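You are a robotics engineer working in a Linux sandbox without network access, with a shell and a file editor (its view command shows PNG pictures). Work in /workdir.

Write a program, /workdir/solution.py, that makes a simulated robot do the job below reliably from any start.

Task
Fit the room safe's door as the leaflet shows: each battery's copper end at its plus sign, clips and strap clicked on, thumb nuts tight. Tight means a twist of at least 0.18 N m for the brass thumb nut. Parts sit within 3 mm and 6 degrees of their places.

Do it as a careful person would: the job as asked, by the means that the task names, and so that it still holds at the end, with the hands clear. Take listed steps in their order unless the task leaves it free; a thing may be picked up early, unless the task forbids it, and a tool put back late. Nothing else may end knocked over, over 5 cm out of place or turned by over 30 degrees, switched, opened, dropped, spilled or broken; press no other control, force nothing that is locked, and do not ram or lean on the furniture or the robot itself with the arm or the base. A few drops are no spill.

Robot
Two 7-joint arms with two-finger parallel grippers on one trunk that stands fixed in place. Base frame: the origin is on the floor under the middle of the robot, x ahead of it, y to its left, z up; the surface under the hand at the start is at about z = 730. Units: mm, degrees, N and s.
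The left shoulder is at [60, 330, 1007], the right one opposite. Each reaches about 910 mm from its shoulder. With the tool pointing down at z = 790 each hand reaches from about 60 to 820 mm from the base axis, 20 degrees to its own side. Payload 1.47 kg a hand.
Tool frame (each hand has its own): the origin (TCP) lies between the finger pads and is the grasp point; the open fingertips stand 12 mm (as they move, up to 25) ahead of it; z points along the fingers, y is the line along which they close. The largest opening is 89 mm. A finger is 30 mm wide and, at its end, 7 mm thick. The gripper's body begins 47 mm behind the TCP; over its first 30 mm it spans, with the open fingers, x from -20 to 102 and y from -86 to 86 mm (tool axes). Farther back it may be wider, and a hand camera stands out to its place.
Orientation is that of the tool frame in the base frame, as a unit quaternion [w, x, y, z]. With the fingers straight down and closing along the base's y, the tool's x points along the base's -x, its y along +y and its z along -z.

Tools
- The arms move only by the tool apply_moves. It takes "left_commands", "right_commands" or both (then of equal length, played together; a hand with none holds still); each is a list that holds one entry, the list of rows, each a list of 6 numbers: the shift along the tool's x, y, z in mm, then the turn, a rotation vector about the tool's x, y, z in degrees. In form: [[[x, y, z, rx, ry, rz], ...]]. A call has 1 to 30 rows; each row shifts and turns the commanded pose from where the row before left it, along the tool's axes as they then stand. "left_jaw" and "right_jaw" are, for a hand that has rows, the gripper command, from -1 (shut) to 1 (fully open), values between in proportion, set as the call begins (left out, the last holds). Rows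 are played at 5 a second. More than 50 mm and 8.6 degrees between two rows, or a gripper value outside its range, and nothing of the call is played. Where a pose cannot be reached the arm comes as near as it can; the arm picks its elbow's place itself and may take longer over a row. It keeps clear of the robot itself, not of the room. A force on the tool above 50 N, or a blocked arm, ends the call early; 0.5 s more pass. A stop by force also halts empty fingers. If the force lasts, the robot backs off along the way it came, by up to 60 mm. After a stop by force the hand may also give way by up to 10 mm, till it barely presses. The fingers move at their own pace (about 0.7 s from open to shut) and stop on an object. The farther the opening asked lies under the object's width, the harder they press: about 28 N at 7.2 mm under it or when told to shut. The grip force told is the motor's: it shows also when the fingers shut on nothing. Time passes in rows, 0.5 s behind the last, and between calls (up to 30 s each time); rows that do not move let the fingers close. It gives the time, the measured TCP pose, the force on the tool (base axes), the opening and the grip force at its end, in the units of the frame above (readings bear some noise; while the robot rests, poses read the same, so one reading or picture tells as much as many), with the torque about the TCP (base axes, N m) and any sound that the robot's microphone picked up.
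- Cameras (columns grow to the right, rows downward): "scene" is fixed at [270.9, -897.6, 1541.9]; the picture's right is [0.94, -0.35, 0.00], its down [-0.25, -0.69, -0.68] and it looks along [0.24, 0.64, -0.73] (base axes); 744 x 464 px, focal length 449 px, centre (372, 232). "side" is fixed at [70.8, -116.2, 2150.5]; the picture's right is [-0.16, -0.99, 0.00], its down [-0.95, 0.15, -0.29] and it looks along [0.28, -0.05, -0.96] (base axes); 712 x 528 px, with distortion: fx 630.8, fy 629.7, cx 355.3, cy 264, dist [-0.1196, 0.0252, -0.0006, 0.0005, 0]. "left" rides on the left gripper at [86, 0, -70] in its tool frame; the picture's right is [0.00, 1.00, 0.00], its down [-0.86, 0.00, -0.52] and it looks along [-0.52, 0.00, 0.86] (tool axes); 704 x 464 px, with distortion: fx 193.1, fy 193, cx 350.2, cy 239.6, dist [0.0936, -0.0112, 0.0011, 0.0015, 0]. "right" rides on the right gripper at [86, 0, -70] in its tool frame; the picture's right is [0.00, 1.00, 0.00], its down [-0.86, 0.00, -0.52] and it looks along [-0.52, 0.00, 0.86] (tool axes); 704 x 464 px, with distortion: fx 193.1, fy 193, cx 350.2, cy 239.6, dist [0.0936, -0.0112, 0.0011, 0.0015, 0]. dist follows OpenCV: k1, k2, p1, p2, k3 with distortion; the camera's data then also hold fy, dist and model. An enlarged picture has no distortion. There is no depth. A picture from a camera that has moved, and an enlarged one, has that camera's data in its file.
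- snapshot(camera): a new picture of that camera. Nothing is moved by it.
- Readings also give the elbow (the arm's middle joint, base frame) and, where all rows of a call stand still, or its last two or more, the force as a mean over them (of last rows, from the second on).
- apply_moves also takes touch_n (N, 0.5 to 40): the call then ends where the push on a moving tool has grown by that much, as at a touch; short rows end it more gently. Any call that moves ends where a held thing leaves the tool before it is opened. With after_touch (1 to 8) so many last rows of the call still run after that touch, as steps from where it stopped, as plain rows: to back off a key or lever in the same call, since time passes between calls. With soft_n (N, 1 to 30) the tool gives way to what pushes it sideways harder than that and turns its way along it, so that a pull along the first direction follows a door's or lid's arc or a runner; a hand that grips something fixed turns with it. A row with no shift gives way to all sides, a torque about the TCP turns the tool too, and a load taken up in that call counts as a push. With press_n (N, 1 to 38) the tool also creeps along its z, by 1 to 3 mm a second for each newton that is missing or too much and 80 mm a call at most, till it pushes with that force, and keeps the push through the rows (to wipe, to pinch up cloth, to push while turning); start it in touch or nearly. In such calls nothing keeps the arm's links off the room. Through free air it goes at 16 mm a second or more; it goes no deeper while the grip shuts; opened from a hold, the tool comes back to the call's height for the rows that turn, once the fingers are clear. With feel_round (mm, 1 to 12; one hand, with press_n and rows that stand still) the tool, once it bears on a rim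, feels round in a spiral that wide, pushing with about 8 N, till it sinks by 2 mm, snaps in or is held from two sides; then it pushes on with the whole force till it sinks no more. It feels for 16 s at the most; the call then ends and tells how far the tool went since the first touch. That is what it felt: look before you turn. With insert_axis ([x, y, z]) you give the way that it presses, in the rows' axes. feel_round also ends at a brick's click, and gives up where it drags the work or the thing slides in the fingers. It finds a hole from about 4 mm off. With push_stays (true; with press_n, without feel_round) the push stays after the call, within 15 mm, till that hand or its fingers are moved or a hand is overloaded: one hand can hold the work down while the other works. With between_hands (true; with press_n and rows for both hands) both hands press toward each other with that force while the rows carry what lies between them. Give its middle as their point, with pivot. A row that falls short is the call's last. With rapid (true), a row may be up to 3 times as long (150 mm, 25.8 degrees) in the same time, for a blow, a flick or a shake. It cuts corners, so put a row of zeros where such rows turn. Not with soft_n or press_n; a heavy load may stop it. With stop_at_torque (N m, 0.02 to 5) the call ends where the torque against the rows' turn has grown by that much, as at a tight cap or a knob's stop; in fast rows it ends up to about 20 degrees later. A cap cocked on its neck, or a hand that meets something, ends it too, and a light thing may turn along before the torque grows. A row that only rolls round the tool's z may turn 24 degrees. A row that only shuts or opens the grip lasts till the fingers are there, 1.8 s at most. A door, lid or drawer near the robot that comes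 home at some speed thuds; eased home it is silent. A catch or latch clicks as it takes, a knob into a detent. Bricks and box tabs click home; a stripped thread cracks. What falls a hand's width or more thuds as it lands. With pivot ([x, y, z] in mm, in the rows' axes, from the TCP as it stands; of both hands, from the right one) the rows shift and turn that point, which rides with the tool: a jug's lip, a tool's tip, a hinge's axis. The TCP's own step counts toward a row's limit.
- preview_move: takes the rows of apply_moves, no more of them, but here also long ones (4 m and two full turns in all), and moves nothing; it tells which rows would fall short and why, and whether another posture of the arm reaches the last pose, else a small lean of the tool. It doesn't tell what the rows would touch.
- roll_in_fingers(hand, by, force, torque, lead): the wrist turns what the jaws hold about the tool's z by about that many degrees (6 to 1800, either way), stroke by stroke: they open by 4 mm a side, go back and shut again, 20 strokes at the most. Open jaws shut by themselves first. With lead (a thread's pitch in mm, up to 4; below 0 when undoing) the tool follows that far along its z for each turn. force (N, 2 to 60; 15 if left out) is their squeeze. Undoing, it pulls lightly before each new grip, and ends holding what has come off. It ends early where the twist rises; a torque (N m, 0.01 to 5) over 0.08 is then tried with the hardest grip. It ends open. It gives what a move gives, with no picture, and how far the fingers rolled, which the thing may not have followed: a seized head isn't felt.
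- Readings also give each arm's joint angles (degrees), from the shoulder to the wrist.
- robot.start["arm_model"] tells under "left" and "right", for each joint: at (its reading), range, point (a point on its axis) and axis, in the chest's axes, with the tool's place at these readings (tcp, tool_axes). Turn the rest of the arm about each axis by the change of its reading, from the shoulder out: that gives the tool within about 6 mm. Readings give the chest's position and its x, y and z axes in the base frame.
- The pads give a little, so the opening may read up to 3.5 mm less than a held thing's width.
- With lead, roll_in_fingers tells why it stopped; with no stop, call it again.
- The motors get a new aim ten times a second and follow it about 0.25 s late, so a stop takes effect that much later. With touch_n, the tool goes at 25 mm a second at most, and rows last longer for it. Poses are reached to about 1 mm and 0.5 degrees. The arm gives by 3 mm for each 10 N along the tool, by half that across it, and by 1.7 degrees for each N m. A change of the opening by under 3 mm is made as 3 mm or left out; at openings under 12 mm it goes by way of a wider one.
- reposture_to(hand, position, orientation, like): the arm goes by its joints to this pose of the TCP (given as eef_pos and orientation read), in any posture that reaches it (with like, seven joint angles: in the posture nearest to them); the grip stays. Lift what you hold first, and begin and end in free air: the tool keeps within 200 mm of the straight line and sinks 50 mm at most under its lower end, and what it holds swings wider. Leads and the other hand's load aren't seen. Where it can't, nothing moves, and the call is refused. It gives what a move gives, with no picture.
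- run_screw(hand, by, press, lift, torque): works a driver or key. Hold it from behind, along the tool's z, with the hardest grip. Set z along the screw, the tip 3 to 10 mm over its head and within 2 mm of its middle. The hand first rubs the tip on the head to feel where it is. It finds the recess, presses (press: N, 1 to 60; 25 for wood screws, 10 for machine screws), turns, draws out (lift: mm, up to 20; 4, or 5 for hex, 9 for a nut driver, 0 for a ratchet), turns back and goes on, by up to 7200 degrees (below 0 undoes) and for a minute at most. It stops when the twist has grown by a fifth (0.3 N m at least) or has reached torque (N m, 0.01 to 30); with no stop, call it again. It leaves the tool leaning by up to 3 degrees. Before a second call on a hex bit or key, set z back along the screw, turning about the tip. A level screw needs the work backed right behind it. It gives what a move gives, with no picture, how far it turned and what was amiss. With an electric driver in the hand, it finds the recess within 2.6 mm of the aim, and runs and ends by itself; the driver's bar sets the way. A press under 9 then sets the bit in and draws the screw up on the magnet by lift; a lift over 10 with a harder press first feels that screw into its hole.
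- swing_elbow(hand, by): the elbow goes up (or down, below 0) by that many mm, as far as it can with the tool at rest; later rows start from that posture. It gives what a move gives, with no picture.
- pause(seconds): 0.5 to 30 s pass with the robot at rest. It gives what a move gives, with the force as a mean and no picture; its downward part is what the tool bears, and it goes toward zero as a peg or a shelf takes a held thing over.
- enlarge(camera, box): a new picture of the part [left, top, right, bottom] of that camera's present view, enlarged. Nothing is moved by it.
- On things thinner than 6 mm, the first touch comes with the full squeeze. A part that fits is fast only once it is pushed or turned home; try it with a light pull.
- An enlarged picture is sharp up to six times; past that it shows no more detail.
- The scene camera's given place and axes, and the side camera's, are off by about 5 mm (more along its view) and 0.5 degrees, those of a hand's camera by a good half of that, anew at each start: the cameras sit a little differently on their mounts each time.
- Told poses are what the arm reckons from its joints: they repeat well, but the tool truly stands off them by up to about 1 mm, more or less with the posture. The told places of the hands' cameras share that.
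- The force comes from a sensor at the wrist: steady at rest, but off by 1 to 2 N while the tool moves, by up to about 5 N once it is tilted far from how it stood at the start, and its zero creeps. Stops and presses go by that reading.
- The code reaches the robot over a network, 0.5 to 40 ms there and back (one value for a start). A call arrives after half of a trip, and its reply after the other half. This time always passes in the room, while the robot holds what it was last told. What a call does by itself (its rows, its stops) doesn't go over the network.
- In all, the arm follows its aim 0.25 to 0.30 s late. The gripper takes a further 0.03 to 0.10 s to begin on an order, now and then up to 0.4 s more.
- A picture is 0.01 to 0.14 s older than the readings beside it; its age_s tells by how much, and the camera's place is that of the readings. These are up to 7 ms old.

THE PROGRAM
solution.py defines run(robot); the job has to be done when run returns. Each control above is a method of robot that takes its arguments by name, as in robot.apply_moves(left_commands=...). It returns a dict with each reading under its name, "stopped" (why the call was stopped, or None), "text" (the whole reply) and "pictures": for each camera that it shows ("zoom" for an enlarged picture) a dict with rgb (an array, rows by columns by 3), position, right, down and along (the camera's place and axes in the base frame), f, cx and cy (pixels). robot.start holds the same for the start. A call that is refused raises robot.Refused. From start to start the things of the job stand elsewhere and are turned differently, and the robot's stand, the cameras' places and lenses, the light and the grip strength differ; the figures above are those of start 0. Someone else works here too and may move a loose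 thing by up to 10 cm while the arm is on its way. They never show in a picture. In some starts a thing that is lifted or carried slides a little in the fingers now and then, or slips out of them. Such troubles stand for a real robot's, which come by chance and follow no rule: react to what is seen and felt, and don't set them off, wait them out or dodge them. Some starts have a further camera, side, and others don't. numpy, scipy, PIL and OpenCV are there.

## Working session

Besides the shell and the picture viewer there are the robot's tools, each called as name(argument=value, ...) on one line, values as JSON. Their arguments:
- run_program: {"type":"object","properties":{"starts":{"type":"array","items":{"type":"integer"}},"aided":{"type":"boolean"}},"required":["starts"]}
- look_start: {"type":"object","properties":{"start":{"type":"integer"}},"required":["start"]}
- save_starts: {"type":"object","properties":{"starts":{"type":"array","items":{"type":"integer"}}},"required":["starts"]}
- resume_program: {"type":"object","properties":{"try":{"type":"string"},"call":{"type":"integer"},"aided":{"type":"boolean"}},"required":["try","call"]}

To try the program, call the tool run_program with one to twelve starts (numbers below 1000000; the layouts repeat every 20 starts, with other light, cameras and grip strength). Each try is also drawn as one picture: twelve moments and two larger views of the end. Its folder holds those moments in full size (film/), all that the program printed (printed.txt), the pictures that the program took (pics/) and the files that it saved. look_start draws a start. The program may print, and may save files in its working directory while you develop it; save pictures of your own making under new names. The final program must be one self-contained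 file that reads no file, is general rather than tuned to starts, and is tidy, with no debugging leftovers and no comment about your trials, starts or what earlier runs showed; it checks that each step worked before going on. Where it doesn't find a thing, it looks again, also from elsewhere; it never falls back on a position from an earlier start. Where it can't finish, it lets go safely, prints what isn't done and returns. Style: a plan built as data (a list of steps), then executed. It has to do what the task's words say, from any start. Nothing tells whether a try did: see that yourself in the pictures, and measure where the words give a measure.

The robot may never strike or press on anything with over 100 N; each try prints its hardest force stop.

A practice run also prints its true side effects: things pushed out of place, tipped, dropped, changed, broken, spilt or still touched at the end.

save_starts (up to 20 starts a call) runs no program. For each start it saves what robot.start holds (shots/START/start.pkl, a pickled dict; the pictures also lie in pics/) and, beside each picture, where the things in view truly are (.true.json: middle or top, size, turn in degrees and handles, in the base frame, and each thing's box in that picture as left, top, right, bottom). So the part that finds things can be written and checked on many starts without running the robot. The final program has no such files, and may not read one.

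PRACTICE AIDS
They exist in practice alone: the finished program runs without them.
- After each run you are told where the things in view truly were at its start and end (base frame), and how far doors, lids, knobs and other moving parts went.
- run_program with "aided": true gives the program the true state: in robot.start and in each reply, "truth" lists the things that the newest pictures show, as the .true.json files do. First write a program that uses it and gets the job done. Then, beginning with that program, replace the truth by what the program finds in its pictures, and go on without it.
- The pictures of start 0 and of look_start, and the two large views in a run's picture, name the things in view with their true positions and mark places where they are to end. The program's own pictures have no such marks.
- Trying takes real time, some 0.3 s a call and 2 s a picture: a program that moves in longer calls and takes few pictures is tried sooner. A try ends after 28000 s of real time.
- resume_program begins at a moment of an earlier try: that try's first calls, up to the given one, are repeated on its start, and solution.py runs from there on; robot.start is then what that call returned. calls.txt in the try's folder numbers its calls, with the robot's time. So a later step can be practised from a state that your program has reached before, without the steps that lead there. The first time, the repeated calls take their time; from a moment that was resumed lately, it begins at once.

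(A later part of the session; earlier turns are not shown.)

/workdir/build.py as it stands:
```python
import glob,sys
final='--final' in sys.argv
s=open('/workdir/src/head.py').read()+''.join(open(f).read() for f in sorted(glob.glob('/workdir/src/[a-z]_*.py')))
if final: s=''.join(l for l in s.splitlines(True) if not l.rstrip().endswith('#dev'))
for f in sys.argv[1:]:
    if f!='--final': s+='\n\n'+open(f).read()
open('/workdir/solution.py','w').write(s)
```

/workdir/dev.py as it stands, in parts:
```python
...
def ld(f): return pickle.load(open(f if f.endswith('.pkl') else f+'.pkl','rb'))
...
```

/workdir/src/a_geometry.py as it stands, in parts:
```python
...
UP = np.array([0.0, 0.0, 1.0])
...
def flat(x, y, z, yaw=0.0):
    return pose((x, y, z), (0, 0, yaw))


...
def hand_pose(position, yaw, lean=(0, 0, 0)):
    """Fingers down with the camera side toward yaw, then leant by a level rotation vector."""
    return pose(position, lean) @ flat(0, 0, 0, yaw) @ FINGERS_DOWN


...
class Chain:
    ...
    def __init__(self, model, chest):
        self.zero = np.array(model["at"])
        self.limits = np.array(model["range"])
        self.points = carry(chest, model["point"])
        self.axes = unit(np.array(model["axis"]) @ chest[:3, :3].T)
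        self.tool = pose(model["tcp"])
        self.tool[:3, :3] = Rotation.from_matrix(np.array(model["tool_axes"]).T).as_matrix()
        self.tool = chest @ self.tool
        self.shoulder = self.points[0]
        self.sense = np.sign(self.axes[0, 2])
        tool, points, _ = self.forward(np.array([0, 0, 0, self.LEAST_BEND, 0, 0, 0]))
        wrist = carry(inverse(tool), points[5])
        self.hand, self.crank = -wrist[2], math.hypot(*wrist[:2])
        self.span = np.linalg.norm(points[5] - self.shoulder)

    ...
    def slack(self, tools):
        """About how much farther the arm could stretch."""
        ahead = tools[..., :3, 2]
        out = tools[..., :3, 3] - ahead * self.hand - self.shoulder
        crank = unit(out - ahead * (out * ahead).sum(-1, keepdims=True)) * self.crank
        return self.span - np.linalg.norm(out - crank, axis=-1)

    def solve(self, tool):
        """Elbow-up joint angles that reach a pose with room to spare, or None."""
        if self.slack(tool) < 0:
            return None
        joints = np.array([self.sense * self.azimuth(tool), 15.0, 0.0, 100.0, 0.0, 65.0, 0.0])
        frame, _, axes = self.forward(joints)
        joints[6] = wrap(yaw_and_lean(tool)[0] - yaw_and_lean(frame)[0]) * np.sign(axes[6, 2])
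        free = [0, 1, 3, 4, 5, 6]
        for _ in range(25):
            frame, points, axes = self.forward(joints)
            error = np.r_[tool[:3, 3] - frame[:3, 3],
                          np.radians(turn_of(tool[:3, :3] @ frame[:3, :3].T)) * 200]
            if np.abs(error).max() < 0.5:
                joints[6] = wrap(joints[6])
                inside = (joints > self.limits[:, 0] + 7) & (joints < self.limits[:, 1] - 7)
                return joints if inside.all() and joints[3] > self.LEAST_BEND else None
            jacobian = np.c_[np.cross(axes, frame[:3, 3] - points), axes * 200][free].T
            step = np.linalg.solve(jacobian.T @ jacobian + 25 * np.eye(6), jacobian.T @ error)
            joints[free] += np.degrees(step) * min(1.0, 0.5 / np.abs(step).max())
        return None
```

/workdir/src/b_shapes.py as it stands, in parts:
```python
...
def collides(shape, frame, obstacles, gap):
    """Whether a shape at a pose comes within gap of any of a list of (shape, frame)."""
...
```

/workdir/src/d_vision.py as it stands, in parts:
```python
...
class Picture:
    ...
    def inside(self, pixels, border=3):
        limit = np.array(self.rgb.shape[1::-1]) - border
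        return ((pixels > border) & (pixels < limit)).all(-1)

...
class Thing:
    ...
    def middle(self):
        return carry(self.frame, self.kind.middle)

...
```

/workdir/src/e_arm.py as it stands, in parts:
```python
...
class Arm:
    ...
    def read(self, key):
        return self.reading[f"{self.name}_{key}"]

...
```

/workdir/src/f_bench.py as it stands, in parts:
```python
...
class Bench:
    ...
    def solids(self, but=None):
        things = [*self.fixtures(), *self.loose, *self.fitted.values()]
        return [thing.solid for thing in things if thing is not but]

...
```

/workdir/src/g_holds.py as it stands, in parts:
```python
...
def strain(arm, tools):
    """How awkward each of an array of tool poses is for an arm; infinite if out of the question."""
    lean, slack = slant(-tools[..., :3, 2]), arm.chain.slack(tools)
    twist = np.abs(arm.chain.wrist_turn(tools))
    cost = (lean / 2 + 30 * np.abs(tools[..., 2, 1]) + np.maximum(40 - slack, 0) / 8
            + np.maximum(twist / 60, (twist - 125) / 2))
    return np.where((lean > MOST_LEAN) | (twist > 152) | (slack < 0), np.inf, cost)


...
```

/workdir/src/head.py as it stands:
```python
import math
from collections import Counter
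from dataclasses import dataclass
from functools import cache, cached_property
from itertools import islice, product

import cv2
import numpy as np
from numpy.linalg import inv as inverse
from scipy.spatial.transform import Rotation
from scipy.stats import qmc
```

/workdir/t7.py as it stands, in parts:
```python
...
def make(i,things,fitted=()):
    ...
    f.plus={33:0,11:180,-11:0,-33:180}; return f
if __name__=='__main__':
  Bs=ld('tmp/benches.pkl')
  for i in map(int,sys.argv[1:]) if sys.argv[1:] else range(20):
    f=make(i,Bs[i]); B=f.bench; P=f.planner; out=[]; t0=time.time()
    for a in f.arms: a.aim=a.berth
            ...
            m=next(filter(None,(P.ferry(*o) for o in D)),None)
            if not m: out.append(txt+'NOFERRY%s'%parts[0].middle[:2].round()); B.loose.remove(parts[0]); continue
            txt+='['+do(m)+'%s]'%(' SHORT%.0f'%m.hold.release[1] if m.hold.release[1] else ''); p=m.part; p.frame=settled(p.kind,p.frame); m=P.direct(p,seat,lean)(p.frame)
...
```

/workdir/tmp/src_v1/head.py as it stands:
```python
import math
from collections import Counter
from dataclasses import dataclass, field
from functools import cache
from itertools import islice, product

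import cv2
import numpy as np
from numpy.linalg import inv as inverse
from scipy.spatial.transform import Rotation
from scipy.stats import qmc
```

```bash
cd /workdir && grep -v '^$' runs/014_start11/printed.txt | cut -c1-230
```

```text
-12 0 300 None 1.0 [-1.58 -0.05 -0.7 ] [ 0.11 -0.23  0.11] [-15.2, -16.5, 3.4, 162.3, 1.7, 34.4, -13.2] [28.9, -318.1, 1302.9] | every row is in reach
-12 0 260 None 0.7 [-2.25 -0.13  0.3 ] [ 0.   -0.    0.23] [-14.5, -26.1, 3.1, 170.2, 2.3, 36.0, -13.5] [-18.9, -307.0, 1292.9] | every row is in reach
-12 0 240 None 0.8 [-1.69  0.23  0.5 ] [ 0.   -0.11  0.11] [-14.3, -31.5, 2.9, 173.6, 2.4, 38.0, -13.6] [-45.1, -300.8, 1284.1] | every row is in reach
-12 0 220 None 0.8 [-1.32  0.38  0.4 ] [ 0.   -0.11  0.11] [-14.0, -38.2, 2.7, 177.3, 2.5, 40.9, -13.6] [-75.1, -293.9, 1269.9] | every row is in reach
-12 0 200 None 0.8 [-2.16  0.34 -0.8 ] [ 0.   -0.11  0.23] [-13.7, -46.5, 2.6, 180.9, 2.6, 45.7, -13.6] [-111.0, -286.0, 1247.0] | every row is in reach
-12 0 180 None 1.3 [-1.4 -0.9 -0.3] [0.23 0.11 0.34] [18.8, -68.3, -49.5, 181.3, -49.7, 67.3, 20.1] [-173.2, -451.0, 1147.2] | every row is in reach
-12 0 160 None 0.9 [-1.54 -0.94 -1.  ] [0.46 0.11 0.  ] [33.0, -109.5, -70.7, 181.3, -69.9, 108.7, 34.4] [-149.1, -524.8, 925.1] | right hand would fall short: row 1 (row 1: joint 2, 4 at its end (1 is at the shoulder); short by 2
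-12 -90 300 None 1.0 [-0.75  1.78  0.  ] [-0.32 -0.    0.16] [62.8, -67.5, -78.0, 155.9, -69.5, 74.5, 128.3] [-16.1, -590.0, 1128.8] | every row is in reach
-12 -90 260 None 0.8 [-0.53  1.75 -0.3 ] [ 0. -0.  0.] [53.6, -70.6, -73.5, 163.6, -68.8, 76.0, 127.4] [-60.9, -578.1, 1118.2] | every row is in reach
-12 -90 240 None 0.8 [-0.87  1.59 -0.5 ] [-0.16 -0.    0.16] [48.7, -72.1, -71.1, 167.3, -67.6, 76.7, 126.4] [-83.1, -567.9, 1113.0] | every row is in reach
-12 -90 220 None 0.7 [-0.62  1.72  0.2 ] [ 0. -0.  0.] [43.4, -75.3, -68.9, 171.2, -66.9, 78.7, 125.1] [-109.0, -556.9, 1100.0] | every row is in reach
-12 -90 200 None 0.8 [-0.56  1.36  0.1 ] [-0.16 -0.    0.16] [37.5, -78.3, -66.0, 175.1, -65.0, 80.4, 123.0] [-134.9, -540.0, 1088.2] | every row is in reach
-12 -90 180 None 0.8 [-0.3  1.2  0. ] [-0.08  0.08  0.16] [31.4, -83.3, -63.4, 179.0, -63.2, 83.9, 120.5] [-162.0, -520.1, 1065.2] | every row is in reach
-12 -90 160 None 0.9 [-0.34  1.74 -0.9 ] [ 0.16 -0.32  0.16] [33.8, -110.6, -71.0, 181.2, -70.4, 110.0, 125.2] [-145.9, -526.8, 920.0] | right hand would fall short: row 1 (row 1: joint 2, 4 at its end (1 is at the shoulder); shor
40 0 300 None 1.2 [-1.95 -0.14  0.1 ] [ 0.   -0.34 -0.11] [117.9, -80.9, -78.6, 155.2, -75.6, 86.5, 93.5] [239.9, -560.0, 1064.0] | every row is in reach
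40 0 260 None 0.8 [-1.9  -0.95  0.  ] [ 0.11 -0.11 -0.23] [109.8, -83.1, -75.7, 162.7, -74.2, 87.4, 92.9] [206.1, -585.1, 1055.0] | every row is in reach
40 0 240 None 0.8 [-2.18 -0.91 -0.2 ] [ 0.11 -0.23 -0.11] [105.1, -84.1, -74.0, 166.5, -72.9, 87.9, 92.0] [184.2, -597.1, 1052.0] | every row is in reach
40 0 220 None 0.7 [-2.16 -0.46 -0.2 ] [ 0.   -0.23 -0.11] [100.2, -86.6, -72.3, 170.3, -71.8, 89.5, 90.8] [161.1, -607.8, 1041.1] | every row is in reach
40 0 200 None 0.8 [-1.84 -0.62 -0.1 ] [ 0.   -0.23 -0.11] [94.5, -88.6, -70.1, 174.1, -69.9, 90.6, 88.9] [131.9, -618.0, 1032.0] | every row is in reach
40 0 180 None 0.8 [-2.32 -0.77 -0.3 ] [ 0.11 -0.23 -0.11] [88.2, -92.5, -67.9, 178.2, -67.7, 93.1, 86.3] [99.0, -625.1, 1014.1] | every row is in reach
40 0 160 None 0.8 [-2.   -0.73 -0.8 ] [ 0.34 -0.23 -0.11] [85.9, -109.8, -70.9, 181.3, -70.3, 109.1, 87.2] [90.1, -614.0, 924.0] | right hand would fall short: row 1 (row 1: joint 2, 4 at its end (1 is at the shoulder); short by 2
40 -90 300 None 1.0 [0.36 1.55 0.4 ] [-0.08  0.08 -0.08] [110.9, -53.7, -76.1, 157.0, -62.3, 62.2, 175.3] [189.0, -526.0, 1191.1] | every row is in reach
40 -90 260 None 0.8 [-0.55  1.7   0.4 ] [-0.16 -0.32 -0.08] [99.2, -55.1, -68.7, 165.0, -60.1, 61.3, 173.0] [145.0, -549.2, 1189.8] | every row is in reach
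40 -90 240 None 0.8 [-0.21  1.48 -0.1 ] [-0.16 -0.32 -0.08] [93.7, -58.2, -65.4, 168.7, -59.5, 63.1, 172.0] [123.0, -564.1, 1179.9] | every row is in reach
40 -90 220 None 0.7 [-0.16  1.96  0.1 ] [-0.16 -0.32 -0.08] [88.5, -62.7, -62.6, 172.5, -59.1, 66.0, 171.1] [100.1, -580.0, 1163.0] | every row is in reach
40 -90 200 None 0.8 [-0.62  1.44  0.  ] [-0.16 -0.32 -0.08] [82.8, -67.2, -59.3, 176.3, -57.8, 68.9, 169.2] [72.0, -593.1, 1144.8] | every row is in reach
40 -90 180 None 0.8 [-0.37  1.62 -0.3 ] [ 0. -0.  0.] [76.9, -73.8, -56.2, 180.2, -56.2, 73.6, 167.1] [41.1, -605.9, 1117.0] | every row is in reach
40 -90 160 None 1.0 [-1.43  0.1  -1.2 ] [-0.65 -0.32  0.08] [84.0, -102.7, -68.5, 181.0, -67.6, 102.1, 175.2] [77.8, -624.0, 960.8] | right hand would fall short: row 1 (row 1: joint 4, 7 at its end (1 is at the shoulder); short b
```

```bash
cd /workdir && export OMP_NUM_THREADS=1 OPENBLAS_NUM_THREADS=1 && python - <<'E'
s=open('src/a_geometry.py').read()
s=s.replace('''        self.limits = np.array(model["range"])
''','''        self.limits = np.array(model["range"]) + (7.0, -7.0)
        self.limits[3] = self.LEAST_BEND, self.limits[3, 1] + 8  # Swung aside, the elbow folds less.
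''')
s=s.replace('''                inside = (joints > self.limits[:, 0] + 7) & (joints < self.limits[:, 1] - 7)
                return joints if inside.all() and joints[3] > self.LEAST_BEND else None
''','''                inside = (joints > self.limits[:, 0]) & (joints < self.limits[:, 1])
                return joints if inside.all() else None
''')
open('src/a_geometry.py','w').write(s)
E
cat > t2.py <<'E'
from t7 import *
Bs=ld('tmp/benches.pkl')
f=make(11,Bs[11]); B=f.bench; P=f.planner
a=f.arms[1]
for r in (180,200,220,250,280,300,700):
  for z in (770,800,900):
    T=hand_pose((60+r,-330,z),0); print(r,z,a.chain.slack(T).round(),a.chain.solve(T))
E
python t2.py
```

```text
180 770 536.0 None
180 800 529.0 None
180 900 466.0 [ -0.04 -65.96   0.   173.21   0.    72.75  -0.01]
200 770 516.0 None
200 800 510.0 [ -0.03 -41.24   0.   181.78   0.01  39.46  -0.01]
200 900 453.0 [ -0.04 -58.53   0.   170.78   0.    67.75  -0.01]
220 770 496.0 [ -0.03 -23.34   0.   179.01   0.01  24.32  -0.01]
220 800 491.0 [ -0.03 -33.72   0.   178.06   0.01  35.66  -0.01]
220 900 439.0 [ -0.04 -51.69   0.   168.12   0.    63.57  -0.01]
250 770 466.0 [ -0.03 -15.76   0.   173.23   0.01  22.54  -0.01]
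250 800 462.0 [ -0.03 -24.61   0.   172.4    0.01  32.21  -0.01]
250 900 417.0 [ -0.04 -42.49   0.   163.79   0.    58.7   -0.01]
280 770 436.0 [ -0.03  -9.61   0.   167.46   0.01  22.15  -0.01]
280 800 432.0 [ -0.03 -17.29   0.   166.75   0.01  30.54  -0.01]
280 900 393.0 [ -0.04 -34.27   0.   159.09   0.    55.19  -0.01]
300 770 416.0 [ -0.03  -5.98   0.   163.59   0.01  22.39  -0.01]
300 800 413.0 [ -0.03 -13.03   0.   162.95   0.01  30.08  -0.01]
300 900 376.0 [ -0.04 -29.3    0.   155.8    0.    53.5   -0.01]
700 770 16.0 [-0.03 61.58  0.   54.91 -0.01 63.5   0.  ]
700 800 15.0 [-0.03 59.26  0.   54.13 -0.01 66.61  0.  ]
700 900 1.0 [-0.03 56.46  0.   42.74 -0.01 80.79  0.  ]
```

```bash
cd /workdir && export OMP_NUM_THREADS=1 OPENBLAS_NUM_THREADS=1 && python - <<'E'
s=open('src/g_holds.py').read()
s=s.replace("np.maximum(40 - slack, 0) / 8\n","np.maximum(np.abs(slack - 245) - 205, 0) / 8\n")
open('src/g_holds.py','w').write(s)
s=open('t7.py').read()
s=s.replace("    f=make(i,Bs[i]); B=f.bench;","    f=make(i,Bs[i%20]); B=f.bench\n    if i>=100: shuffle(f,i)\n   ")
s=s.replace("if __name__","""def shuffle(f,seed):
    r=np.random.default_rng(seed); B=f.bench; f.plus={k:180*int(r.integers(2)) for k in f.plus}
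    for t in B.loose:
        if t.frame[2,3]>733: continue
        for _ in range(200):
            F=flat(*(t.frame[:2,3]+r.uniform(-70,70,2)),730,r.uniform(0,360))
            if not collides(t.kind.rough,F,B.solids(t),10) and max(a.chain.slack(hand_pose(F[:3,3]+UP*30,0)) for a in f.arms)>-30 and F[0,3]>230: t.frame=F; break
if __name__""")
s=s.replace("'NOFERRY%s'%parts[0].middle[:2].round()","'NOFERRY%s%s'%(parts[0].middle[:2].round(),(inverse(B.leaflet.frame)@parts[0].frame)[:2,3].round())")
open('t7.py','w').write(s)
E
(timeout 560 python t7.py 11 8 19 $(seq 100 139) > tmp/t7a.txt 2>&1 & timeout 560 python t7.py $(seq 140 179) > tmp/t7b.txt 2>&1; wait); cat tmp/t7a.txt tmp/t7b.txt | sed -E 's/ [a-z]*:(\[[lr][0-9]+\/[0-9]+\/[0-9]+~*\])?[lr][0-9]+\/[0-9]+\/[0-9]+~*( |$)/ /g;s/ [a-z]*:(\[[lr][0-9]+\/[0-9]+\/[0-9]+~*\])?[lr][0-9]+\/[0-9]+\/[0-9]+~*( |$)/ /g' | paste -sd'|'
```

```text
11 3s clip:r0/0/14 gear:r0/0/14 battery:l0/0/9 bridge:r0/0/14 |8 1s clip:r0/0/14 gear:r0/0/14 battery:r0/0/14 bridge:r0/0/14 |19 5s clip:r0/0/14 gear:r0/0/14 battery:l0/0/14 bridge:r0/0/14 |100 3s clip:r0/0/14 gear:r0/0/14 battery:[l9/0/9]r0/0/14 bridge:r0/0/14 |101 1s clip:r0/0/14 gear:l0/0/14 battery:r7/10/9 bridge:r0/0/14 |102 2s clip:r0/0/14 gear:r0/0/14 battery:r0/0/9 bridge:r0/0/14 |103 1s clip:r0/0/14 gear:r0/0/14 battery:r0/0/9 bridge:r0/0/14 |104 1s clip:r0/0/14 gear:r0/0/14 battery:l0/0/14 bridge:r0/0/14 |105 3s clip:r0/0/14 gear:l0/0/14~ battery:r0/0/9 bridge:r0/0/14 |106 1s clip:r0/0/14 gear:r0/0/14 battery:r0/0/14 bridge:r0/0/14 |107 4s clip:r0/0/14 motor:r13/19/5~!ROUTE battery:r0/0/14 strap:r0/0/14 |108 1s clip:r0/0/14 gear:r0/0/14 battery:r0/0/14 bridge:r0/0/14 |109 2s clip:r0/0/14 gear:l0/0/14 battery:l0/0/14 bridge:r0/0/14 |110 2s clip:r0/0/14 gear:r0/0/14 battery:r0/0/9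 battery:NOFERRY[724.  28.][ 25. 271.] nut:r0/0/14|111 2s clip:r0/0/14 gear:r0/0/14 battery:r0/0/9 bridge:r0/0/14 |112 1s clip:r0/0/14 gear:r0/0/14 battery:r0/0/9 bridge:r0/0/14 |113 2s clip:r0/0/14 gear:r0/0/14 battery:r3/10/9 bridge:r0/0/14 |114 3s clip:r0/0/14 gear:r0/0/14 battery:r0/0/9 bridge:r0/0/14 |115 1s clip:r0/0/14 gear:r0/0/14 battery:r0/0/14 bridge:r0/0/14 |116 2s bar:NOFERRY[ 705. -520.][  55. -256.] barrel:l0/0/14 board:r0/0/14 battery:l7/19/14 nut:[r4/0/14]r0/0/14|117 1s clip:r6/0/14 gear:r0/0/14 battery:r0/0/14 bridge:r0/0/14 |118 2s clip:r0/0/14 gear:l0/0/14 battery:l3/0/9 bridge:r0/0/14 |119 1s clip:r0/0/14 gear:r0/0/14 battery:r0/0/14 bridge:r0/0/14 |120 3s clip:r0/0/14 gear:r0/0/14 battery:r0/0/14 bridge:r0/0/14 |121 2s clip:r0/0/14 gear:l0/0/14 battery:r0/0/14 bridge:r0/0/14 |122 1s clip:r0/0/14 gear:r0/0/14 battery:r0/0/14 bridge:r0/0/14 |123 4s clip:r0/0/14 gear:r0/0/14 battery:l0/0/9 bridge:r0/0/14 |124 1s clip:r0/0/14 gear:r0/0/14 battery:l0/0/9 bridge:r0/0/14 |125 2s clip:r0/0/14 gear:l0/0/14~ battery:r3/0/14 bridge:r0/0/14 |126 1s clip:r0/0/14 gear:l0/0/14 battery:r0/0/14 bridge:r0/0/14 |127 2s clip:r0/0/14~ gear:r0/0/14 battery:r0/0/9 bridge:r0/0/14 nut:NOFERRY[ 727. -571.][ 172. -236.]|128 1s clip:r0/0/14 gear:r0/0/14 battery:r7/19/14 bridge:r0/0/14 |129 1s clip:r0/0/14 gear:l0/0/14 battery:l0/0/14 bridge:r3/10/14~ |130 1s clip:r0/0/14 gear:r0/0/14 battery:r0/0/9 bridge:r0/0/14~ |131 2s clip:r0/0/14 gear:r0/0/14 battery:l0/0/9 bridge:r0/0/14 |132 1s clip:r0/0/14 gear:r0/0/14 battery:r0/0/9 bridge:r0/0/14 |133 2s clip:r0/0/14 gear:r0/0/14 battery:r0/0/14 bridge:r0/0/14 |134 1s clip:r0/0/14 gear:r0/0/14 battery:r3/0/14 bridge:r0/0/14 |135 1s clip:r0/0/14 gear:r0/0/14 battery:r0/0/14 bridge:r0/0/14 |136 2s clip:r0/0/14 gear:r0/0/14 battery:l0/0/14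 bridge:r0/0/14 |137 1s clip:r6/0/14 gear:r0/0/14 battery:r0/0/14 bridge:r0/0/14 |138 2s clip:r0/0/14 gear:l0/0/14 battery:r0/0/9 bridge:r0/0/14 |139 2s clip:r0/0/14 gear:r0/0/14 battery:r0/0/14 bridge:r0/0/14 |140 4s clip:r0/0/14 gear:r0/0/14 battery:r0/0/14 bridge:r0/0/14 |141 1s clip:r0/0/14 gear:r0/0/14 battery:r0/0/14 bridge:r0/0/14 |142 2s clip:r0/0/14 gear:r0/0/14 battery:r0/0/14 bridge:r0/0/14 |143 1s clip:r0/0/14 gear:r0/0/14 battery:r0/0/9 bridge:r0/0/14 |144 1s clip:r0/0/14 gear:r0/0/14 battery:r0/0/14 bridge:r0/0/14 |145 3s clip:r0/0/14 gear:l9/10/14~ battery:r0/0/14 bridge:r0/0/14 |146 2s clip:r0/0/14 gear:l0/0/14 battery:r0/0/14 bridge:r0/0/14 |147 4s clip:r0/0/14~ gear:r0/0/14 battery:r0/0/14 bridge:r0/0/14 |148 2s clip:r0/0/14 gear:r0/0/14 battery:r3/0/14 bridge:r0/0/14 |149 1s clip:r0/0/14 gear:l0/0/14 battery:r0/0/14 bridge:r0/0/14 |150 1s clip:r0/0/14 gear:r0/0/14 battery:r0/0/9 bridge:r3/10/14~ |151 2s clip:r0/0/14 gear:r0/0/14 battery:r0/0/9 bridge:r0/0/14 |152 1s clip:r0/0/14 gear:r0/0/14 battery:r0/0/14 bridge:r0/0/14 |153 1s clip:r0/0/14 gear:l0/0/14 battery:r3/10/5~ bridge:r0/0/14 |154 3s clip:r0/0/14 gear:r0/0/14 battery:r0/0/9 bridge:r0/0/14 nut:[r3/10/14!ROUTE!ROUTE]r0/0/14|155 2s clip:r0/0/14 gear:r0/0/14 battery:r0/0/14 bridge:r0/0/14 |156 2s clip:r0/0/14 gear:l0/0/14 battery:r0/0/14 bridge:r0/0/14 |157 1s clip:r6/0/14 gear:r0/0/14 battery:r0/0/14 bridge:r0/0/14 |158 2s clip:r0/0/14 gear:l0/0/14 battery:l3/0/14~ bridge:r0/0/14 |159 5s clip:r0/0/14 gear:r0/0/14 battery:r0/0/14 bridge:r0/0/14 |160 3s clip:r0/0/14 gear:r0/0/14 battery:r0/0/14 bridge:r0/0/14 |161 1s clip:r0/0/14 gear:r0/0/14 battery:r0/0/14 bridge:r0/0/14 |162 1s clip:r0/0/14 gear:r0/0/14 battery:r0/0/14 bridge:r0/0/14 |163 1s clip:r0/0/14 gear:r0/0/14 battery:l0/0/9 bridge:r0/0/14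 |164 2s clip:r0/0/14 gear:r0/0/14 battery:l0/0/14 bridge:r0/0/14 |165 2s clip:r0/0/14 gear:l4/0/14~ battery:r0/0/14 bridge:r0/0/14 |166 1s clip:r0/0/14 gear:l0/0/14 battery:r0/0/14 bridge:r0/0/14 |167 3s clip:r0/0/14~ motor:r3/10/14!ROUTE!ROUTE battery:r0/0/9 strap:r0/0/14~ nut:r0/0/14!ROUTE!ROUTE|168 1s clip:r0/0/14 gear:r0/0/14 battery:r0/0/14 bridge:r0/0/14 |169 1s clip:r0/0/14 gear:l0/0/14 battery:l0/0/14 bridge:r0/0/14 |170 1s clip:r0/0/14 gear:r0/0/14 battery:r0/0/9 bridge:r3/10/14~ |171 1s clip:r0/0/14 gear:r0/0/14 battery:r0/0/9 bridge:r0/0/14 |172 1s clip:r0/0/14 gear:r0/0/14 battery:r0/0/9 bridge:r0/0/14 |173 1s clip:r0/0/14 gear:l0/0/14 battery:r0/0/14 bridge:r0/0/14 |174 3s clip:r0/0/14 gear:r0/0/14 battery:r0/0/9 bridge:r0/0/14 |175 1s clip:r0/0/14 gear:r0/0/14 battery:r0/0/14 bridge:r0/0/14 |176 2s clip:r0/0/14 gear:l0/0/14 battery:r0/0/14 bridge:r0/0/14 |177 1s clip:r6/0/14 gear:r0/0/14 battery:r0/0/14 bridge:r0/0/14 |178 2s clip:r0/0/14 gear:l0/0/14 battery:l0/0/14 bridge:r0/0/14 |179 1s clip:r0/0/14 gear:r0/0/14 battery:r0/0/14 bridge:r0/0/14 
```

```bash
cd /workdir && python build.py x_dev.py
```

```text
(no output)
```

run_program(starts=[0,7,11,13])

```text
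start 0: the program ran to its end; ended at 879 s after 404 calls; force stops 0; side effects: none; picture: runs/015_start0/film.png
truly, at the start (base frame, mm): safe door middle [603.0, -200.0, 750.0], turned 95.0 degrees; locking bar middle [407.0, -270.0, 745.0], turned -63.0 degrees; locking bar middle [434.0, -426.0, 745.0], turned 65.0 degrees; yoke middle [809.0, -483.0, 738.0], turned -15.0 degrees; large gear middle [415.0, 87.0, 738.0], turned -26.0 degrees; small gear middle [510.0, 1.0, 738.0], turned 5.0 degrees; worm motor middle [435.0, 175.0, 740.0], turned -50.0 degrees; circuit board middle [524.0, 225.0, 739.0], turned 68.0 degrees; key barrel middle [452.0, -67.0, 743.0], turned 34.0 degrees; double-a battery middle [604.0, 15.0, 743.0], turned -87.0 degrees; double-a battery middle [637.0, 17.0, 743.0], turned -87.0 degrees; double-a battery middle [508.0, 101.0, 737.0], turned -3.0 degrees; double-a battery middle [745.0, 127.0, 737.0], turned -19.0 degrees; gear bridge middle [587.0, -561.0, 738.0], turned 67.0 degrees; guide clip middle [436.0, -540.0, 737.0], turned 1.0 degrees; guide clip middle [523.0, -659.0, 737.0], turned -106.0 degrees
truly, at the end (base frame, mm): safe door middle [603.0, -201.0, 750.0], turned 95.0 degrees; locking bar middle [544.0, -86.0, 754.0], turned 95.0 degrees; locking bar middle [640.0, -79.0, 754.0], turned 95.0 degrees; yoke middle [596.0, -124.0, 765.0], turned 95.0 degrees; large gear middle [596.0, -176.0, 745.0], turned -77.0 degrees; small gear middle [634.0, -172.0, 745.0], turned -3.0 degrees; worm motor middle [570.0, -206.0, 745.0], turned 95.0 degrees; circuit board middle [655.0, -225.0, 750.0], turned 95.0 degrees; key barrel middle [535.0, -253.0, 748.0], turned 10.0 degrees; double-a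 battery middle [578.0, -308.0, 744.0], turned 95.0 degrees; double-a battery middle [623.0, -304.0, 744.0], turned 94.0 degrees; double-a battery middle [600.0, -306.0, 744.0], turned -85.0 degrees; double-a battery middle [644.0, -302.0, 744.0], turned -85.0 degrees; gear bridge middle [601.0, -176.0, 765.0], turned 95.0 degrees; guide clip middle [544.0, -77.0, 755.0], turned 95.0 degrees; guide clip middle [640.0, -69.0, 755.0], turned 95.0 degrees
 14 1.5
  [p111]  see thumb nut 0.69 [ 0.24 -0.58  0.06] [ 0.  0. -0.]
  grip 25.2 14 26.0 27.1 [-1.0, -0.5, -0.6] [-4.7, 58.7, -9.6, 62.7, 9.3, 59.3, -14.3]
  [p112]  held 0.77 moved [-0.25  0.04 -0.04] [-0.02 -0.02 -0.  ]
  [p113]  load 0.76 0.8 [-0.    0.   -0.04] [-0.02 -0.04 -0.  ] 26.0
  door 0.75 [-0.06  0.38  0.02] [ 0.05 -0.    0.05] 729.35
  line 15.12
  [p114]  load 0.76 0.8 [-0.03  0.   -0.01] [-0.02 -0.04 -0.  ] 26.0
  door 0.74 [-0.39 -0.   -0.49] [ 0.01  0.03 -0.1 ] 728.86
  line 0.8
  down [0.65 0.22 0.75] [-0.7, -0.3, -0.5] 
  roll None 1070.0 [671.6, -169.9, 793.7] [36.3, 47.5, -30.0, 82.9, 26.8, 57.4, 165.0] 
  roll None 900.0 [672.5, -169.7, 790.5] [35.6, 47.0, -28.6, 83.8, 26.1, 55.6, 165.2] 
  roll the twist at the wrist rose to the torque asked for 221.0 [672.1, -169.6, 790.8] [12.9, 43.0, 2.1, 84.7, -1.3, 52.3, 17.0] 
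  [p115]  door 0.75 [0.08 0.18 0.03] [ 0.03  0.   -0.03] 728.88
  seated 0.67 [ 0.24 -0.    0.56] [ 0.16 -0.07 -0.  ]
The safe's door is fitted.

start 7: the program ran to its end; ended at 808 s after 366 calls; force stops 0; side effects: none; picture: runs/015_start7/film.png
truly, at the start (base frame, mm): safe door middle [440.0, -299.0, 750.0], turned 89.0 degrees; locking bar middle [363.0, -571.0, 745.0], turned -45.0 degrees; locking bar middle [319.0, -767.0, 745.0], turned -57.0 degrees; yoke middle [272.0, -412.0, 738.0], turned -5.0 degrees; large gear middle [342.0, -62.0, 738.0], turned -39.0 degrees; small gear middle [500.0, 110.0, 738.0], turned 113.0 degrees; worm motor middle [745.0, -15.0, 740.0], turned 50.0 degrees; circuit board middle [395.0, 67.0, 739.0], turned 27.0 degrees; key barrel middle [304.0, -280.0, 743.0], turned -101.0 degrees; double-a battery middle [409.0, -71.0, 737.0], turned 95.0 degrees; double-a battery middle [507.0, -24.0, 743.0], turned -101.0 degrees; double-a battery middle [502.0, -101.0, 737.0], turned -167.0 degrees; double-a battery middle [594.0, -105.0, 737.0], turned -1.0 degrees; gear bridge middle [443.0, -597.0, 738.0], turned 2.0 degrees; guide clip middle [283.0, -575.0, 737.0], turned -144.0 degrees; guide clip middle [545.0, -717.0, 737.0], turned 108.0 degrees
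truly, at the end (base frame, mm): safe door middle [442.0, -304.0, 750.0], turned 88.0 degrees; locking bar middle [399.0, -183.0, 754.0], turned 87.0 degrees; locking bar middle [495.0, -187.0, 754.0], turned 88.0 degrees; yoke middle [445.0, -228.0, 765.0], turned 88.0 degrees; large gear middle [439.0, -278.0, 745.0], turned -98.0 degrees; small gear middle [476.0, -280.0, 745.0], turned 63.0 degrees; worm motor middle [408.0, -306.0, 745.0], turned 88.0 degrees; circuit board middle [491.0, -334.0, 750.0], turned 88.0 degrees; key barrel middle [368.0, -347.0, 748.0], turned -103.0 degrees; double-a battery middle [448.0, -409.0, 744.0], turned 88.0 degrees; double-a battery middle [404.0, -408.0, 744.0], turned 88.0 degrees; double-a battery middle [426.0, -408.0, 744.0], turned -92.0 degrees; double-a battery middle [471.0, -410.0, 744.0], turned -92.0 degrees; gear bridge middle [443.0, -279.0, 765.0], turned 88.0 degrees; guide clip middle [399.0, -174.0, 755.0], turned -92.0 degrees; guide clip middle [495.0, -178.0, 755.0], turned -92.0 degrees
0 14 0.2
  [p106]  see thumb nut 0.73 [-0.65 -0.33  0.03] [ 0.01 -0.    0.  ]
  grip 25.2 14 26.0 27.6 [0.1, -0.2, 0.3] [-45.6, 42.0, 17.2, 94.7, -15.9, 45.8, 8.7]
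  [p107]  held 0.75 moved [-0.19 -0.33  0.01] [-0.    0.02 -0.  ]
  [p108]  load 0.73 0.74 [ 0.02 -0.01  0.  ] [-0.01  0.03 -0.  ] 26.0
  door 0.63 [-0.03 -0.5   0.23] [0.05 0.11 0.06] 729.49
  line 15.62
  [p109]  load 0.73 0.74 [0.02 0.01 0.  ] [-0.    0.02 -0.  ] 26.0
  door 0.75 [ 0.32 -0.09 -0.23] [ 0.01  0.02 -0.06] 729.21
  line 0.45
  down [0.07 0.61 0.16] [0.1, 0.5, 0.7] 
  roll None 1040.0 [515.7, -282.0, 793.8] [15.8, 14.4, -9.8, 131.2, 4.9, 34.4, 145.2] 
  roll None 910.0 [515.1, -282.4, 792.6] [24.1, 14.7, -17.7, 131.9, 7.4, 33.4, 154.2] 
  roll the twist at the wrist rose to the torque asked for 170.0 [514.9, -282.1, 791.5] [50.5, 20.3, -44.2, 130.6, 23.9, 36.8, 136.2] 
  [p110]  door 0.63 [0.74 0.69 0.08] [0.02 0.01 0.12] 729.28
  seated 0.67 [-0.19 -0.33  0.65] [ 0.31 -0.49 -0.  ]
The safe's door is fitted.

start 11: the program ran to its end; ended at 785 s after 357 calls; force stops 0; side effects: none; picture: runs/015_start11/film.png
truly, at the start (base frame, mm): safe door middle [353.0, -356.0, 750.0], turned -97.0 degrees; locking bar middle [294.0, -593.0, 745.0], turned 54.0 degrees; locking bar middle [509.0, -481.0, 745.0], turned 105.0 degrees; yoke middle [414.0, -607.0, 738.0], turned 104.0 degrees; large gear middle [334.0, -96.0, 738.0], turned 1.0 degrees; small gear middle [493.0, 111.0, 738.0], turned -82.0 degrees; worm motor middle [582.0, 88.0, 740.0], turned -43.0 degrees; circuit board middle [433.0, -138.0, 739.0], turned 167.0 degrees; key barrel middle [278.0, -80.0, 743.0], turned 131.0 degrees; double-a battery middle [408.0, -43.0, 743.0], turned -87.0 degrees; double-a battery middle [441.0, -42.0, 743.0], turned -87.0 degrees; double-a battery middle [563.0, 8.0, 737.0], turned 127.0 degrees; double-a battery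 middle [511.0, -141.0, 737.0], turned -2.0 degrees; gear bridge middle [387.0, -744.0, 738.0], turned 119.0 degrees; guide clip middle [247.0, -765.0, 737.0], turned -78.0 degrees; guide clip middle [265.0, -706.0, 737.0], turned 97.0 degrees
truly, at the end (base frame, mm): safe door middle [351.0, -354.0, 750.0], turned -96.0 degrees; locking bar middle [291.0, -468.0, 754.0], turned -96.0 degrees; locking bar middle [386.0, -479.0, 754.0], turned -96.0 degrees; yoke middle [343.0, -432.0, 765.0], turned 84.0 degrees; large gear middle [352.0, -380.0, 745.0], turned -49.0 degrees; small gear middle [316.0, -376.0, 745.0], turned -122.0 degrees; worm motor middle [385.0, -354.0, 745.0], turned -96.0 degrees; circuit board middle [304.0, -321.0, 750.0], turned -96.0 degrees; key barrel middle [427.0, -316.0, 748.0], turned 64.0 degrees; double-a battery middle [395.0, -254.0, 744.0], turned -96.0 degrees; double-a battery middle [373.0, -252.0, 744.0], turned 83.0 degrees; double-a battery middle [330.0, -248.0, 744.0], turned 84.0 degrees; double-a battery middle [351.0, -250.0, 744.0], turned -96.0 degrees; gear bridge middle [349.0, -381.0, 765.0], turned 84.0 degrees; guide clip middle [289.0, -477.0, 755.0], turned -96.0 degrees; guide clip middle [385.0, -487.0, 755.0], turned 84.0 degrees
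2]  see thumb nut 0.76 [-0.04 -1.35  0.07] [ 0.01  0.   -0.  ]
  grip 25.2 14 25.9 27.5 [-0.4, 0.0, 0.3] [-24.8, 37.5, -5.2, 100.6, 5.3, 42.4, -17.9]
  [p103]  held 0.83 moved [ 0.33 -0.01  0.06] [ 0.02  0.01 -0.  ]
  [p104]  load 0.85 0.84 [-0.    0.01  0.05] [ 0.03  0.01 -0.  ] 25.9
  door 0.84 [-0.16 -0.08 -0.12] [-0.01  0.   -0.01] 729.17
  line 17.23
  [p105]  load 0.83 0.82 [-0.01 -0.02  0.03] [ 0.03  0.02 -0.  ] 25.9
  door 0.93 [-0.31 -0.22  0.09] [-0.   -0.02 -0.04] 729.29
  line 0.94
  down [0.26 0.05 0.3 ] [-0.7, -0.1, 0.2] 
  roll None 1030.0 [275.6, -373.3, 793.6] [-28.5, -34.3, 26.4, 178.2, 25.8, 35.0, 108.8] 
  roll None 910.0 [276.1, -372.2, 791.6] [-29.4, -33.8, 28.9, 178.1, 27.0, 34.5, 119.2] 
  roll the twist at the wrist rose to the torque asked for 270.0 [276.2, -372.0, 790.8] [-9.9, -31.9, -1.3, 179.5, -2.4, 31.2, 2.3] 
  [p106]  door 0.89 [ 0.09 -0.41  0.16] [-0.   -0.02 -0.11] 729.46
  seated 0.76 [ 0.17 -0.17  0.43] [0.24 0.31 0.  ]
The safe's door is fitted.

start 13: the program ran to its end; ended at 896 s after 408 calls; force stops 0; side effects: none; picture: runs/015_start13/film.png
truly, at the start (base frame, mm): safe door middle [508.0, -244.0, 750.0], turned -170.0 degrees; locking bar middle [365.0, -443.0, 745.0], turned 49.0 degrees; locking bar middle [418.0, -661.0, 745.0], turned 40.0 degrees; yoke middle [599.0, -609.0, 738.0], turned 135.0 degrees; large gear middle [414.0, 59.0, 738.0], turned 102.0 degrees; small gear middle [409.0, 222.0, 738.0], turned 128.0 degrees; worm motor middle [492.0, -43.0, 740.0], turned -103.0 degrees; circuit board middle [476.0, 151.0, 739.0], turned -4.0 degrees; key barrel middle [416.0, 138.0, 743.0], turned -163.0 degrees; double-a battery middle [583.0, -75.0, 737.0], turned 89.0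 degrees; double-a battery middle [526.0, 59.0, 743.0], turned -88.0 degrees; double-a battery middle [716.0, 45.0, 737.0], turned -31.0 degrees; double-a battery middle [697.0, 102.0, 737.0], turned 176.0 degrees; gear bridge middle [509.0, -500.0, 738.0], turned 77.0 degrees; guide clip middle [339.0, -644.0, 737.0], turned 157.0 degrees; guide clip middle [360.0, -571.0, 737.0], turned -94.0 degrees
truly, at the end (base frame, mm): safe door middle [508.0, -244.0, 750.0], turned -170.0 degrees; locking bar middle [399.0, -312.0, 754.0], turned -170.0 degrees; locking bar middle [383.0, -218.0, 754.0], turned -170.0 degrees; yoke middle [431.0, -259.0, 765.0], turned -170.0 degrees; large gear middle [484.0, -253.0, 745.0], turned 44.0 degrees; small gear middle [478.0, -216.0, 745.0], turned 90.0 degrees; worm motor middle [518.0, -277.0, 745.0], turned -170.0 degrees; circuit board middle [528.0, -190.0, 750.0], turned -170.0 degrees; key barrel middle [567.0, -307.0, 748.0], turned 147.0 degrees; double-a battery middle [613.0, -237.0, 744.0], turned 10.0 degrees; double-a battery middle [617.0, -259.0, 744.0], turned -170.0 degrees; double-a battery middle [605.0, -193.0, 744.0], turned 10.0 degrees; double-a battery middle [609.0, -216.0, 744.0], turned -170.0 degrees; gear bridge middle [483.0, -250.0, 765.0], turned -170.0 degrees; guide clip middle [373.0, -219.0, 755.0], turned -170.0 degrees; guide clip middle [390.0, -314.0, 755.0], turned 10.0 degrees
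4 1.5
  [p113]  see thumb nut 0.77 [ 3.7  -1.06  0.05] [0. 0. 0.]
  grip 25.2 14 25.6 25.2 [0.3, -0.2, -0.3] [-3.6, 57.3, -14.0, 66.3, 13.7, 57.9, 71.3]
  [p114]  held 0.81 moved [ 0.23  0.05 -0.01] [ 0.   -0.01 -0.  ]
  [p115]  load 0.79 0.83 [ 0.05 -0.01  0.02] [ 0.02 -0.02  0.  ] 25.6
  door 0.68 [-0.2  -0.09  0.01] [-0.03 -0.06 -0.09] 729.94
  line 15.41
  [p116]  load 0.81 0.83 [0.02 0.01 0.01] [ 0.02 -0.02 -0.  ] 25.6
  door 0.77 [ 0.19  0.33 -0.09] [-0.    0.02  0.02] 729.97
  line 0.32
  down [ 0.12  0.07 -0.42] [0.4, 0.0, 0.1] 
  roll None 1050.0 [470.2, -178.1, 792.3] [31.1, 11.6, -10.3, 135.6, 2.5, 33.0, 159.1] 
  roll None 900.0 [470.9, -177.6, 789.7] [31.1, 12.3, -10.6, 135.0, 4.3, 33.3, 158.0] 
  roll the twist at the wrist rose to the torque asked for 222.0 [471.0, -177.1, 789.7] [8.9, 12.4, 11.3, 134.8, -5.0, 33.5, -12.5] 
  [p117]  door 0.86 [ 0.37 -0.59  0.06] [-0.   -0.    0.12] 730.01
  seated 0.75 [-0.02 -0.19  0.17] [ 0.18 -0.04  0.  ]
The safe's door is fitted.
```

```bash
cd /workdir; cp -r src tmp/src_v2; grep -v '^$' runs/015_start7/printed.txt | grep -E 'STEP|direct|ferry|down|felt|push|pull|roll|elbow|: |seated|gone|identify' | cut -c1-260
```

```text
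STEP first locking bar 8.1
  plus {33: 0.8508598699340345, 11: -0.8580688707996602, -11: 0.786750701014828, -33: -0.8326497789516}
 direct right 18 0 14 1.2
  down [-0.13  0.39  0.12] [0.1, 0.0, -2.3] 
  seated 0.66 [-0.05 -0.28  0.42] [ 0.2   0.48 -0.25]
STEP second locking bar 84.6
 direct right 18 0 14 1.2
  down [-0.29 -0.78  2.78] [1.0, -0.1, -2.7] 
  felt [ 4.31 -3.48 -0.62] [-4.4, -4.3, 7.0] ['time: 120.5', "right joints allow a turn about the tool's z of: [300.0, -140.0]", 'the right tool went since the first touch: [3.6, -3.1, -3.0]']
  seated 0.71 [ 0.25 -0.19  0.57] [-0.7   0.76  0.17]
STEP first clip 123.3
 direct right 33.6 0 14 2.5
  down [0.3  0.97 1.  ] [-0.4, 0.8, 1.2] 
  push 12 [0.1 0.  0. ] [-0.7, 0.8, 1.5] 
  push 15 [-0.2  0.3 -1.1] [0.5, 3.8, -2.9] heard: snap
  pull stopped in row 4 (right hand): the force on the tool changed by as much as was asked; the commanded pose now lies on the row's line, as far along as the tool got [ 0.  -0.1  0. ] [-0.4, 3.3, -0.4] heard: snap
  seated 0.86 [ 0.34  0.16 -0.04] [0.03 1.13 0.59]
STEP second clip 147.1
 direct right 33.6 0 14 1.7
  down [-0.06  1.02  0.99] [0.0, 0.7, 1.0] 
  push 12 [0.2 0.  0. ] [-0.5, 0.5, 1.6] 
  push 15 [ 0.1  0.  -0.1] [-0.7, 0.6, 2.0] 
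  push 18 [ 0.2  0.6 -1. ] [0.3, 2.6, 0.3] heard: snap
  pull stopped in row 4 (right hand): the force on the tool changed by as much as was asked; the commanded pose now lies on the row's line, as far along as the tool got [0. 0. 0.] [0.5, 1.0, 0.2] heard: snap
  seated 0.87 [-0.95 -0.04  0.61] [-0.13 -0.79  0.15]
STEP yoke 176.8
 direct right 14 0 14 6.5
  down [-0.21 -0.2   0.02] [0.2, 0.2, -0.1] 
  seated 0.69 [ 0.79 -0.29  0.22] [-0.2  -0.09  0.01]
STEP key barrel 197.1
 direct right 21.6 0 14 2.5
  down [0.04 0.46 0.42] [-0.4, 0.0, 1.1] 
  seated 0.8 [ 0.09 -0.05  0.42] [-0.1  -0.66  0.  ]
STEP motor 212.1
 direct right 24 10 14 19.2
  down [0.34 0.44 0.06] [0.1, 0.8, 0.6] 
  seated 0.7 [-0.08 -0.09  0.41] [-0.28  0.28  0.5 ]
STEP small gear 232.6
 direct right 13.3 0 14 0.3
  down [ 0.3   0.23 -0.31] [-0.1, -0.1, 0.3] 
  seated 0.63 [-0.03 -0.18  0.04] [-0.01 -0.07  1.04]
STEP large gear 250.6
 direct right 13.3 0 14 0.3
  down [ 0.61  0.16 -0.13] [1.2, 0.1, 0.7] 
  seated 0.56 [0.1  0.02 0.06] [-0.34 -0.08 -0.76]
STEP circuit board 269.0
 direct right 16 0 14 1.9
  elbow ([227.0, -270.0, 1246.0], [7.6, 28.9, 45.5, 115.5, -28.1, 47.2, 43.0]) [ 158.66 -212.62 1262.  ] [202.1, -250.1, 1256.0] [19.9, 24.1, 31.7, 116.5, -17.7, 44.3, 35.9]
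  down [ 0.87  0.59 -0.2 ] [-0.1, -0.2, 0.2] 
  seated 0.81 [ 0.24 -0.47  0.15] [-0.05  0.3  -0.  ]
STEP battery 1 286.2
 direct right 50 0 9 7.9
  down [ 0.3  -0.15  0.41] [-0.1, 0.0, 0.1] 
  seated 0.83 [-0.54  0.47 -0.  ] [-0.12  0.63  0.26]
STEP battery 2 306.0
 direct right 50 0 14 1.9
  down [-0.31 -0.14  0.05] [0.2, 0.7, 0.4] 
  seated 0.81 [ 0.25 -0.09  0.04] [ 0.02  0.9  -0.55]
STEP battery 3 320.8
 direct right 50 0 14 0.7
  down [ 0.43  0.14 -0.35] [0.0, -0.1, -0.4] 
  seated 0.74 [-0.26  0.24 -0.31] [-0.06  0.52  0.06]
STEP battery 4 336.3
 ferry left 14 0 14 23.5 [533.69  40.29 730.  ] 0.0
 direct right 50 0 14 2.3
  elbow ([293.0, -283.9, 1186.1], [1.8, 45.6, 46.9, 92.4, -37.4, 58.9, 150.3]) [ 225.76 -200.55 1217.57] [251.0, -233.0, 1214.0] [22.4, 36.3, 19.0, 94.1, -13.9, 52.0, 136.2]
  down [ 0.22  0.03 -0.02] [0.2, 0.0, 0.8] 
  seated 0.88 [ 0.13  0.46 -0.48] [-0.12  0.66 -0.49]
STEP battery strap 392.0
 direct right 18 0 14 2.9
  down [-0.89  0.33  0.43] [-0.7, 0.4, 0.2] 
  push 12 [0. 0. 0.] [-1.2, 0.8, 1.0] 
  push 15 [0. 0. 0.] [-1.2, 0.7, 1.2] 
  push 18 [ 0.   0.  -0.1] [-1.2, 0.8, 1.5] 
  push 21 [ 0.   0.5 -1.5] [-1.4, 2.7, 1.2] heard: snap
  pull stopped in row 4 (right hand): the force on the tool changed by as much as was asked; the commanded pose now lies on the row's line, as far along as the tool got [0. 0. 0.] [-1.2, 2.8, 0.2] heard: snap
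  seated 0.88 [0.13 0.81 0.58] [-0.71  0.1   0.07]
STEP gear bridge 423.4
 direct right 12 0 14 1.1
  down [ 0.6  -0.66  0.48] [-0.4, 0.2, 0.4] 
  seated 0.66 [-0.73 -0.12  0.64] [-0.11 -1.03 -0.04]
STEP first thumb nut 441.4
 direct right 25.2 0 14 0.3
  down [ 0.31  0.6  -0.16] [0.0, 0.1, 0.7] 
  roll None 1090.0 [371.7, -275.9, 793.4] [-54.7, -20.7, 70.6, 158.3, 37.6, 34.3, 175.3] 
  roll None 900.0 [371.6, -276.3, 790.8] [-55.3, -20.0, 70.9, 158.5, 38.2, 33.6, 175.1] 
  roll the twist at the wrist rose to the torque asked for 220.0 [372.0, -276.2, 790.6] [-19.4, -9.2, 31.1, 160.2, 11.5, 27.7, 4.3] 
  seated 0.75 [ 0.3  -0.19  0.66] [ 0.2   0.32 -0.  ]
STEP second thumb nut 615.5
 ferry right 25.2 10 14 14.6 [ 573.79 -639.71  730.  ] 0.0
 direct right 25.2 0 14 0.2
  down [0.07 0.61 0.16] [0.1, 0.5, 0.7] 
  roll None 1040.0 [515.7, -282.0, 793.8] [15.8, 14.4, -9.8, 131.2, 4.9, 34.4, 145.2] 
  roll None 910.0 [515.1, -282.4, 792.6] [24.1, 14.7, -17.7, 131.9, 7.4, 33.4, 154.2] 
  roll the twist at the wrist rose to the torque asked for 170.0 [514.9, -282.1, 791.5] [50.5, 20.3, -44.2, 130.6, 23.9, 36.8, 136.2] 
  seated 0.67 [-0.19 -0.33  0.65] [ 0.31 -0.49 -0.  ]
```

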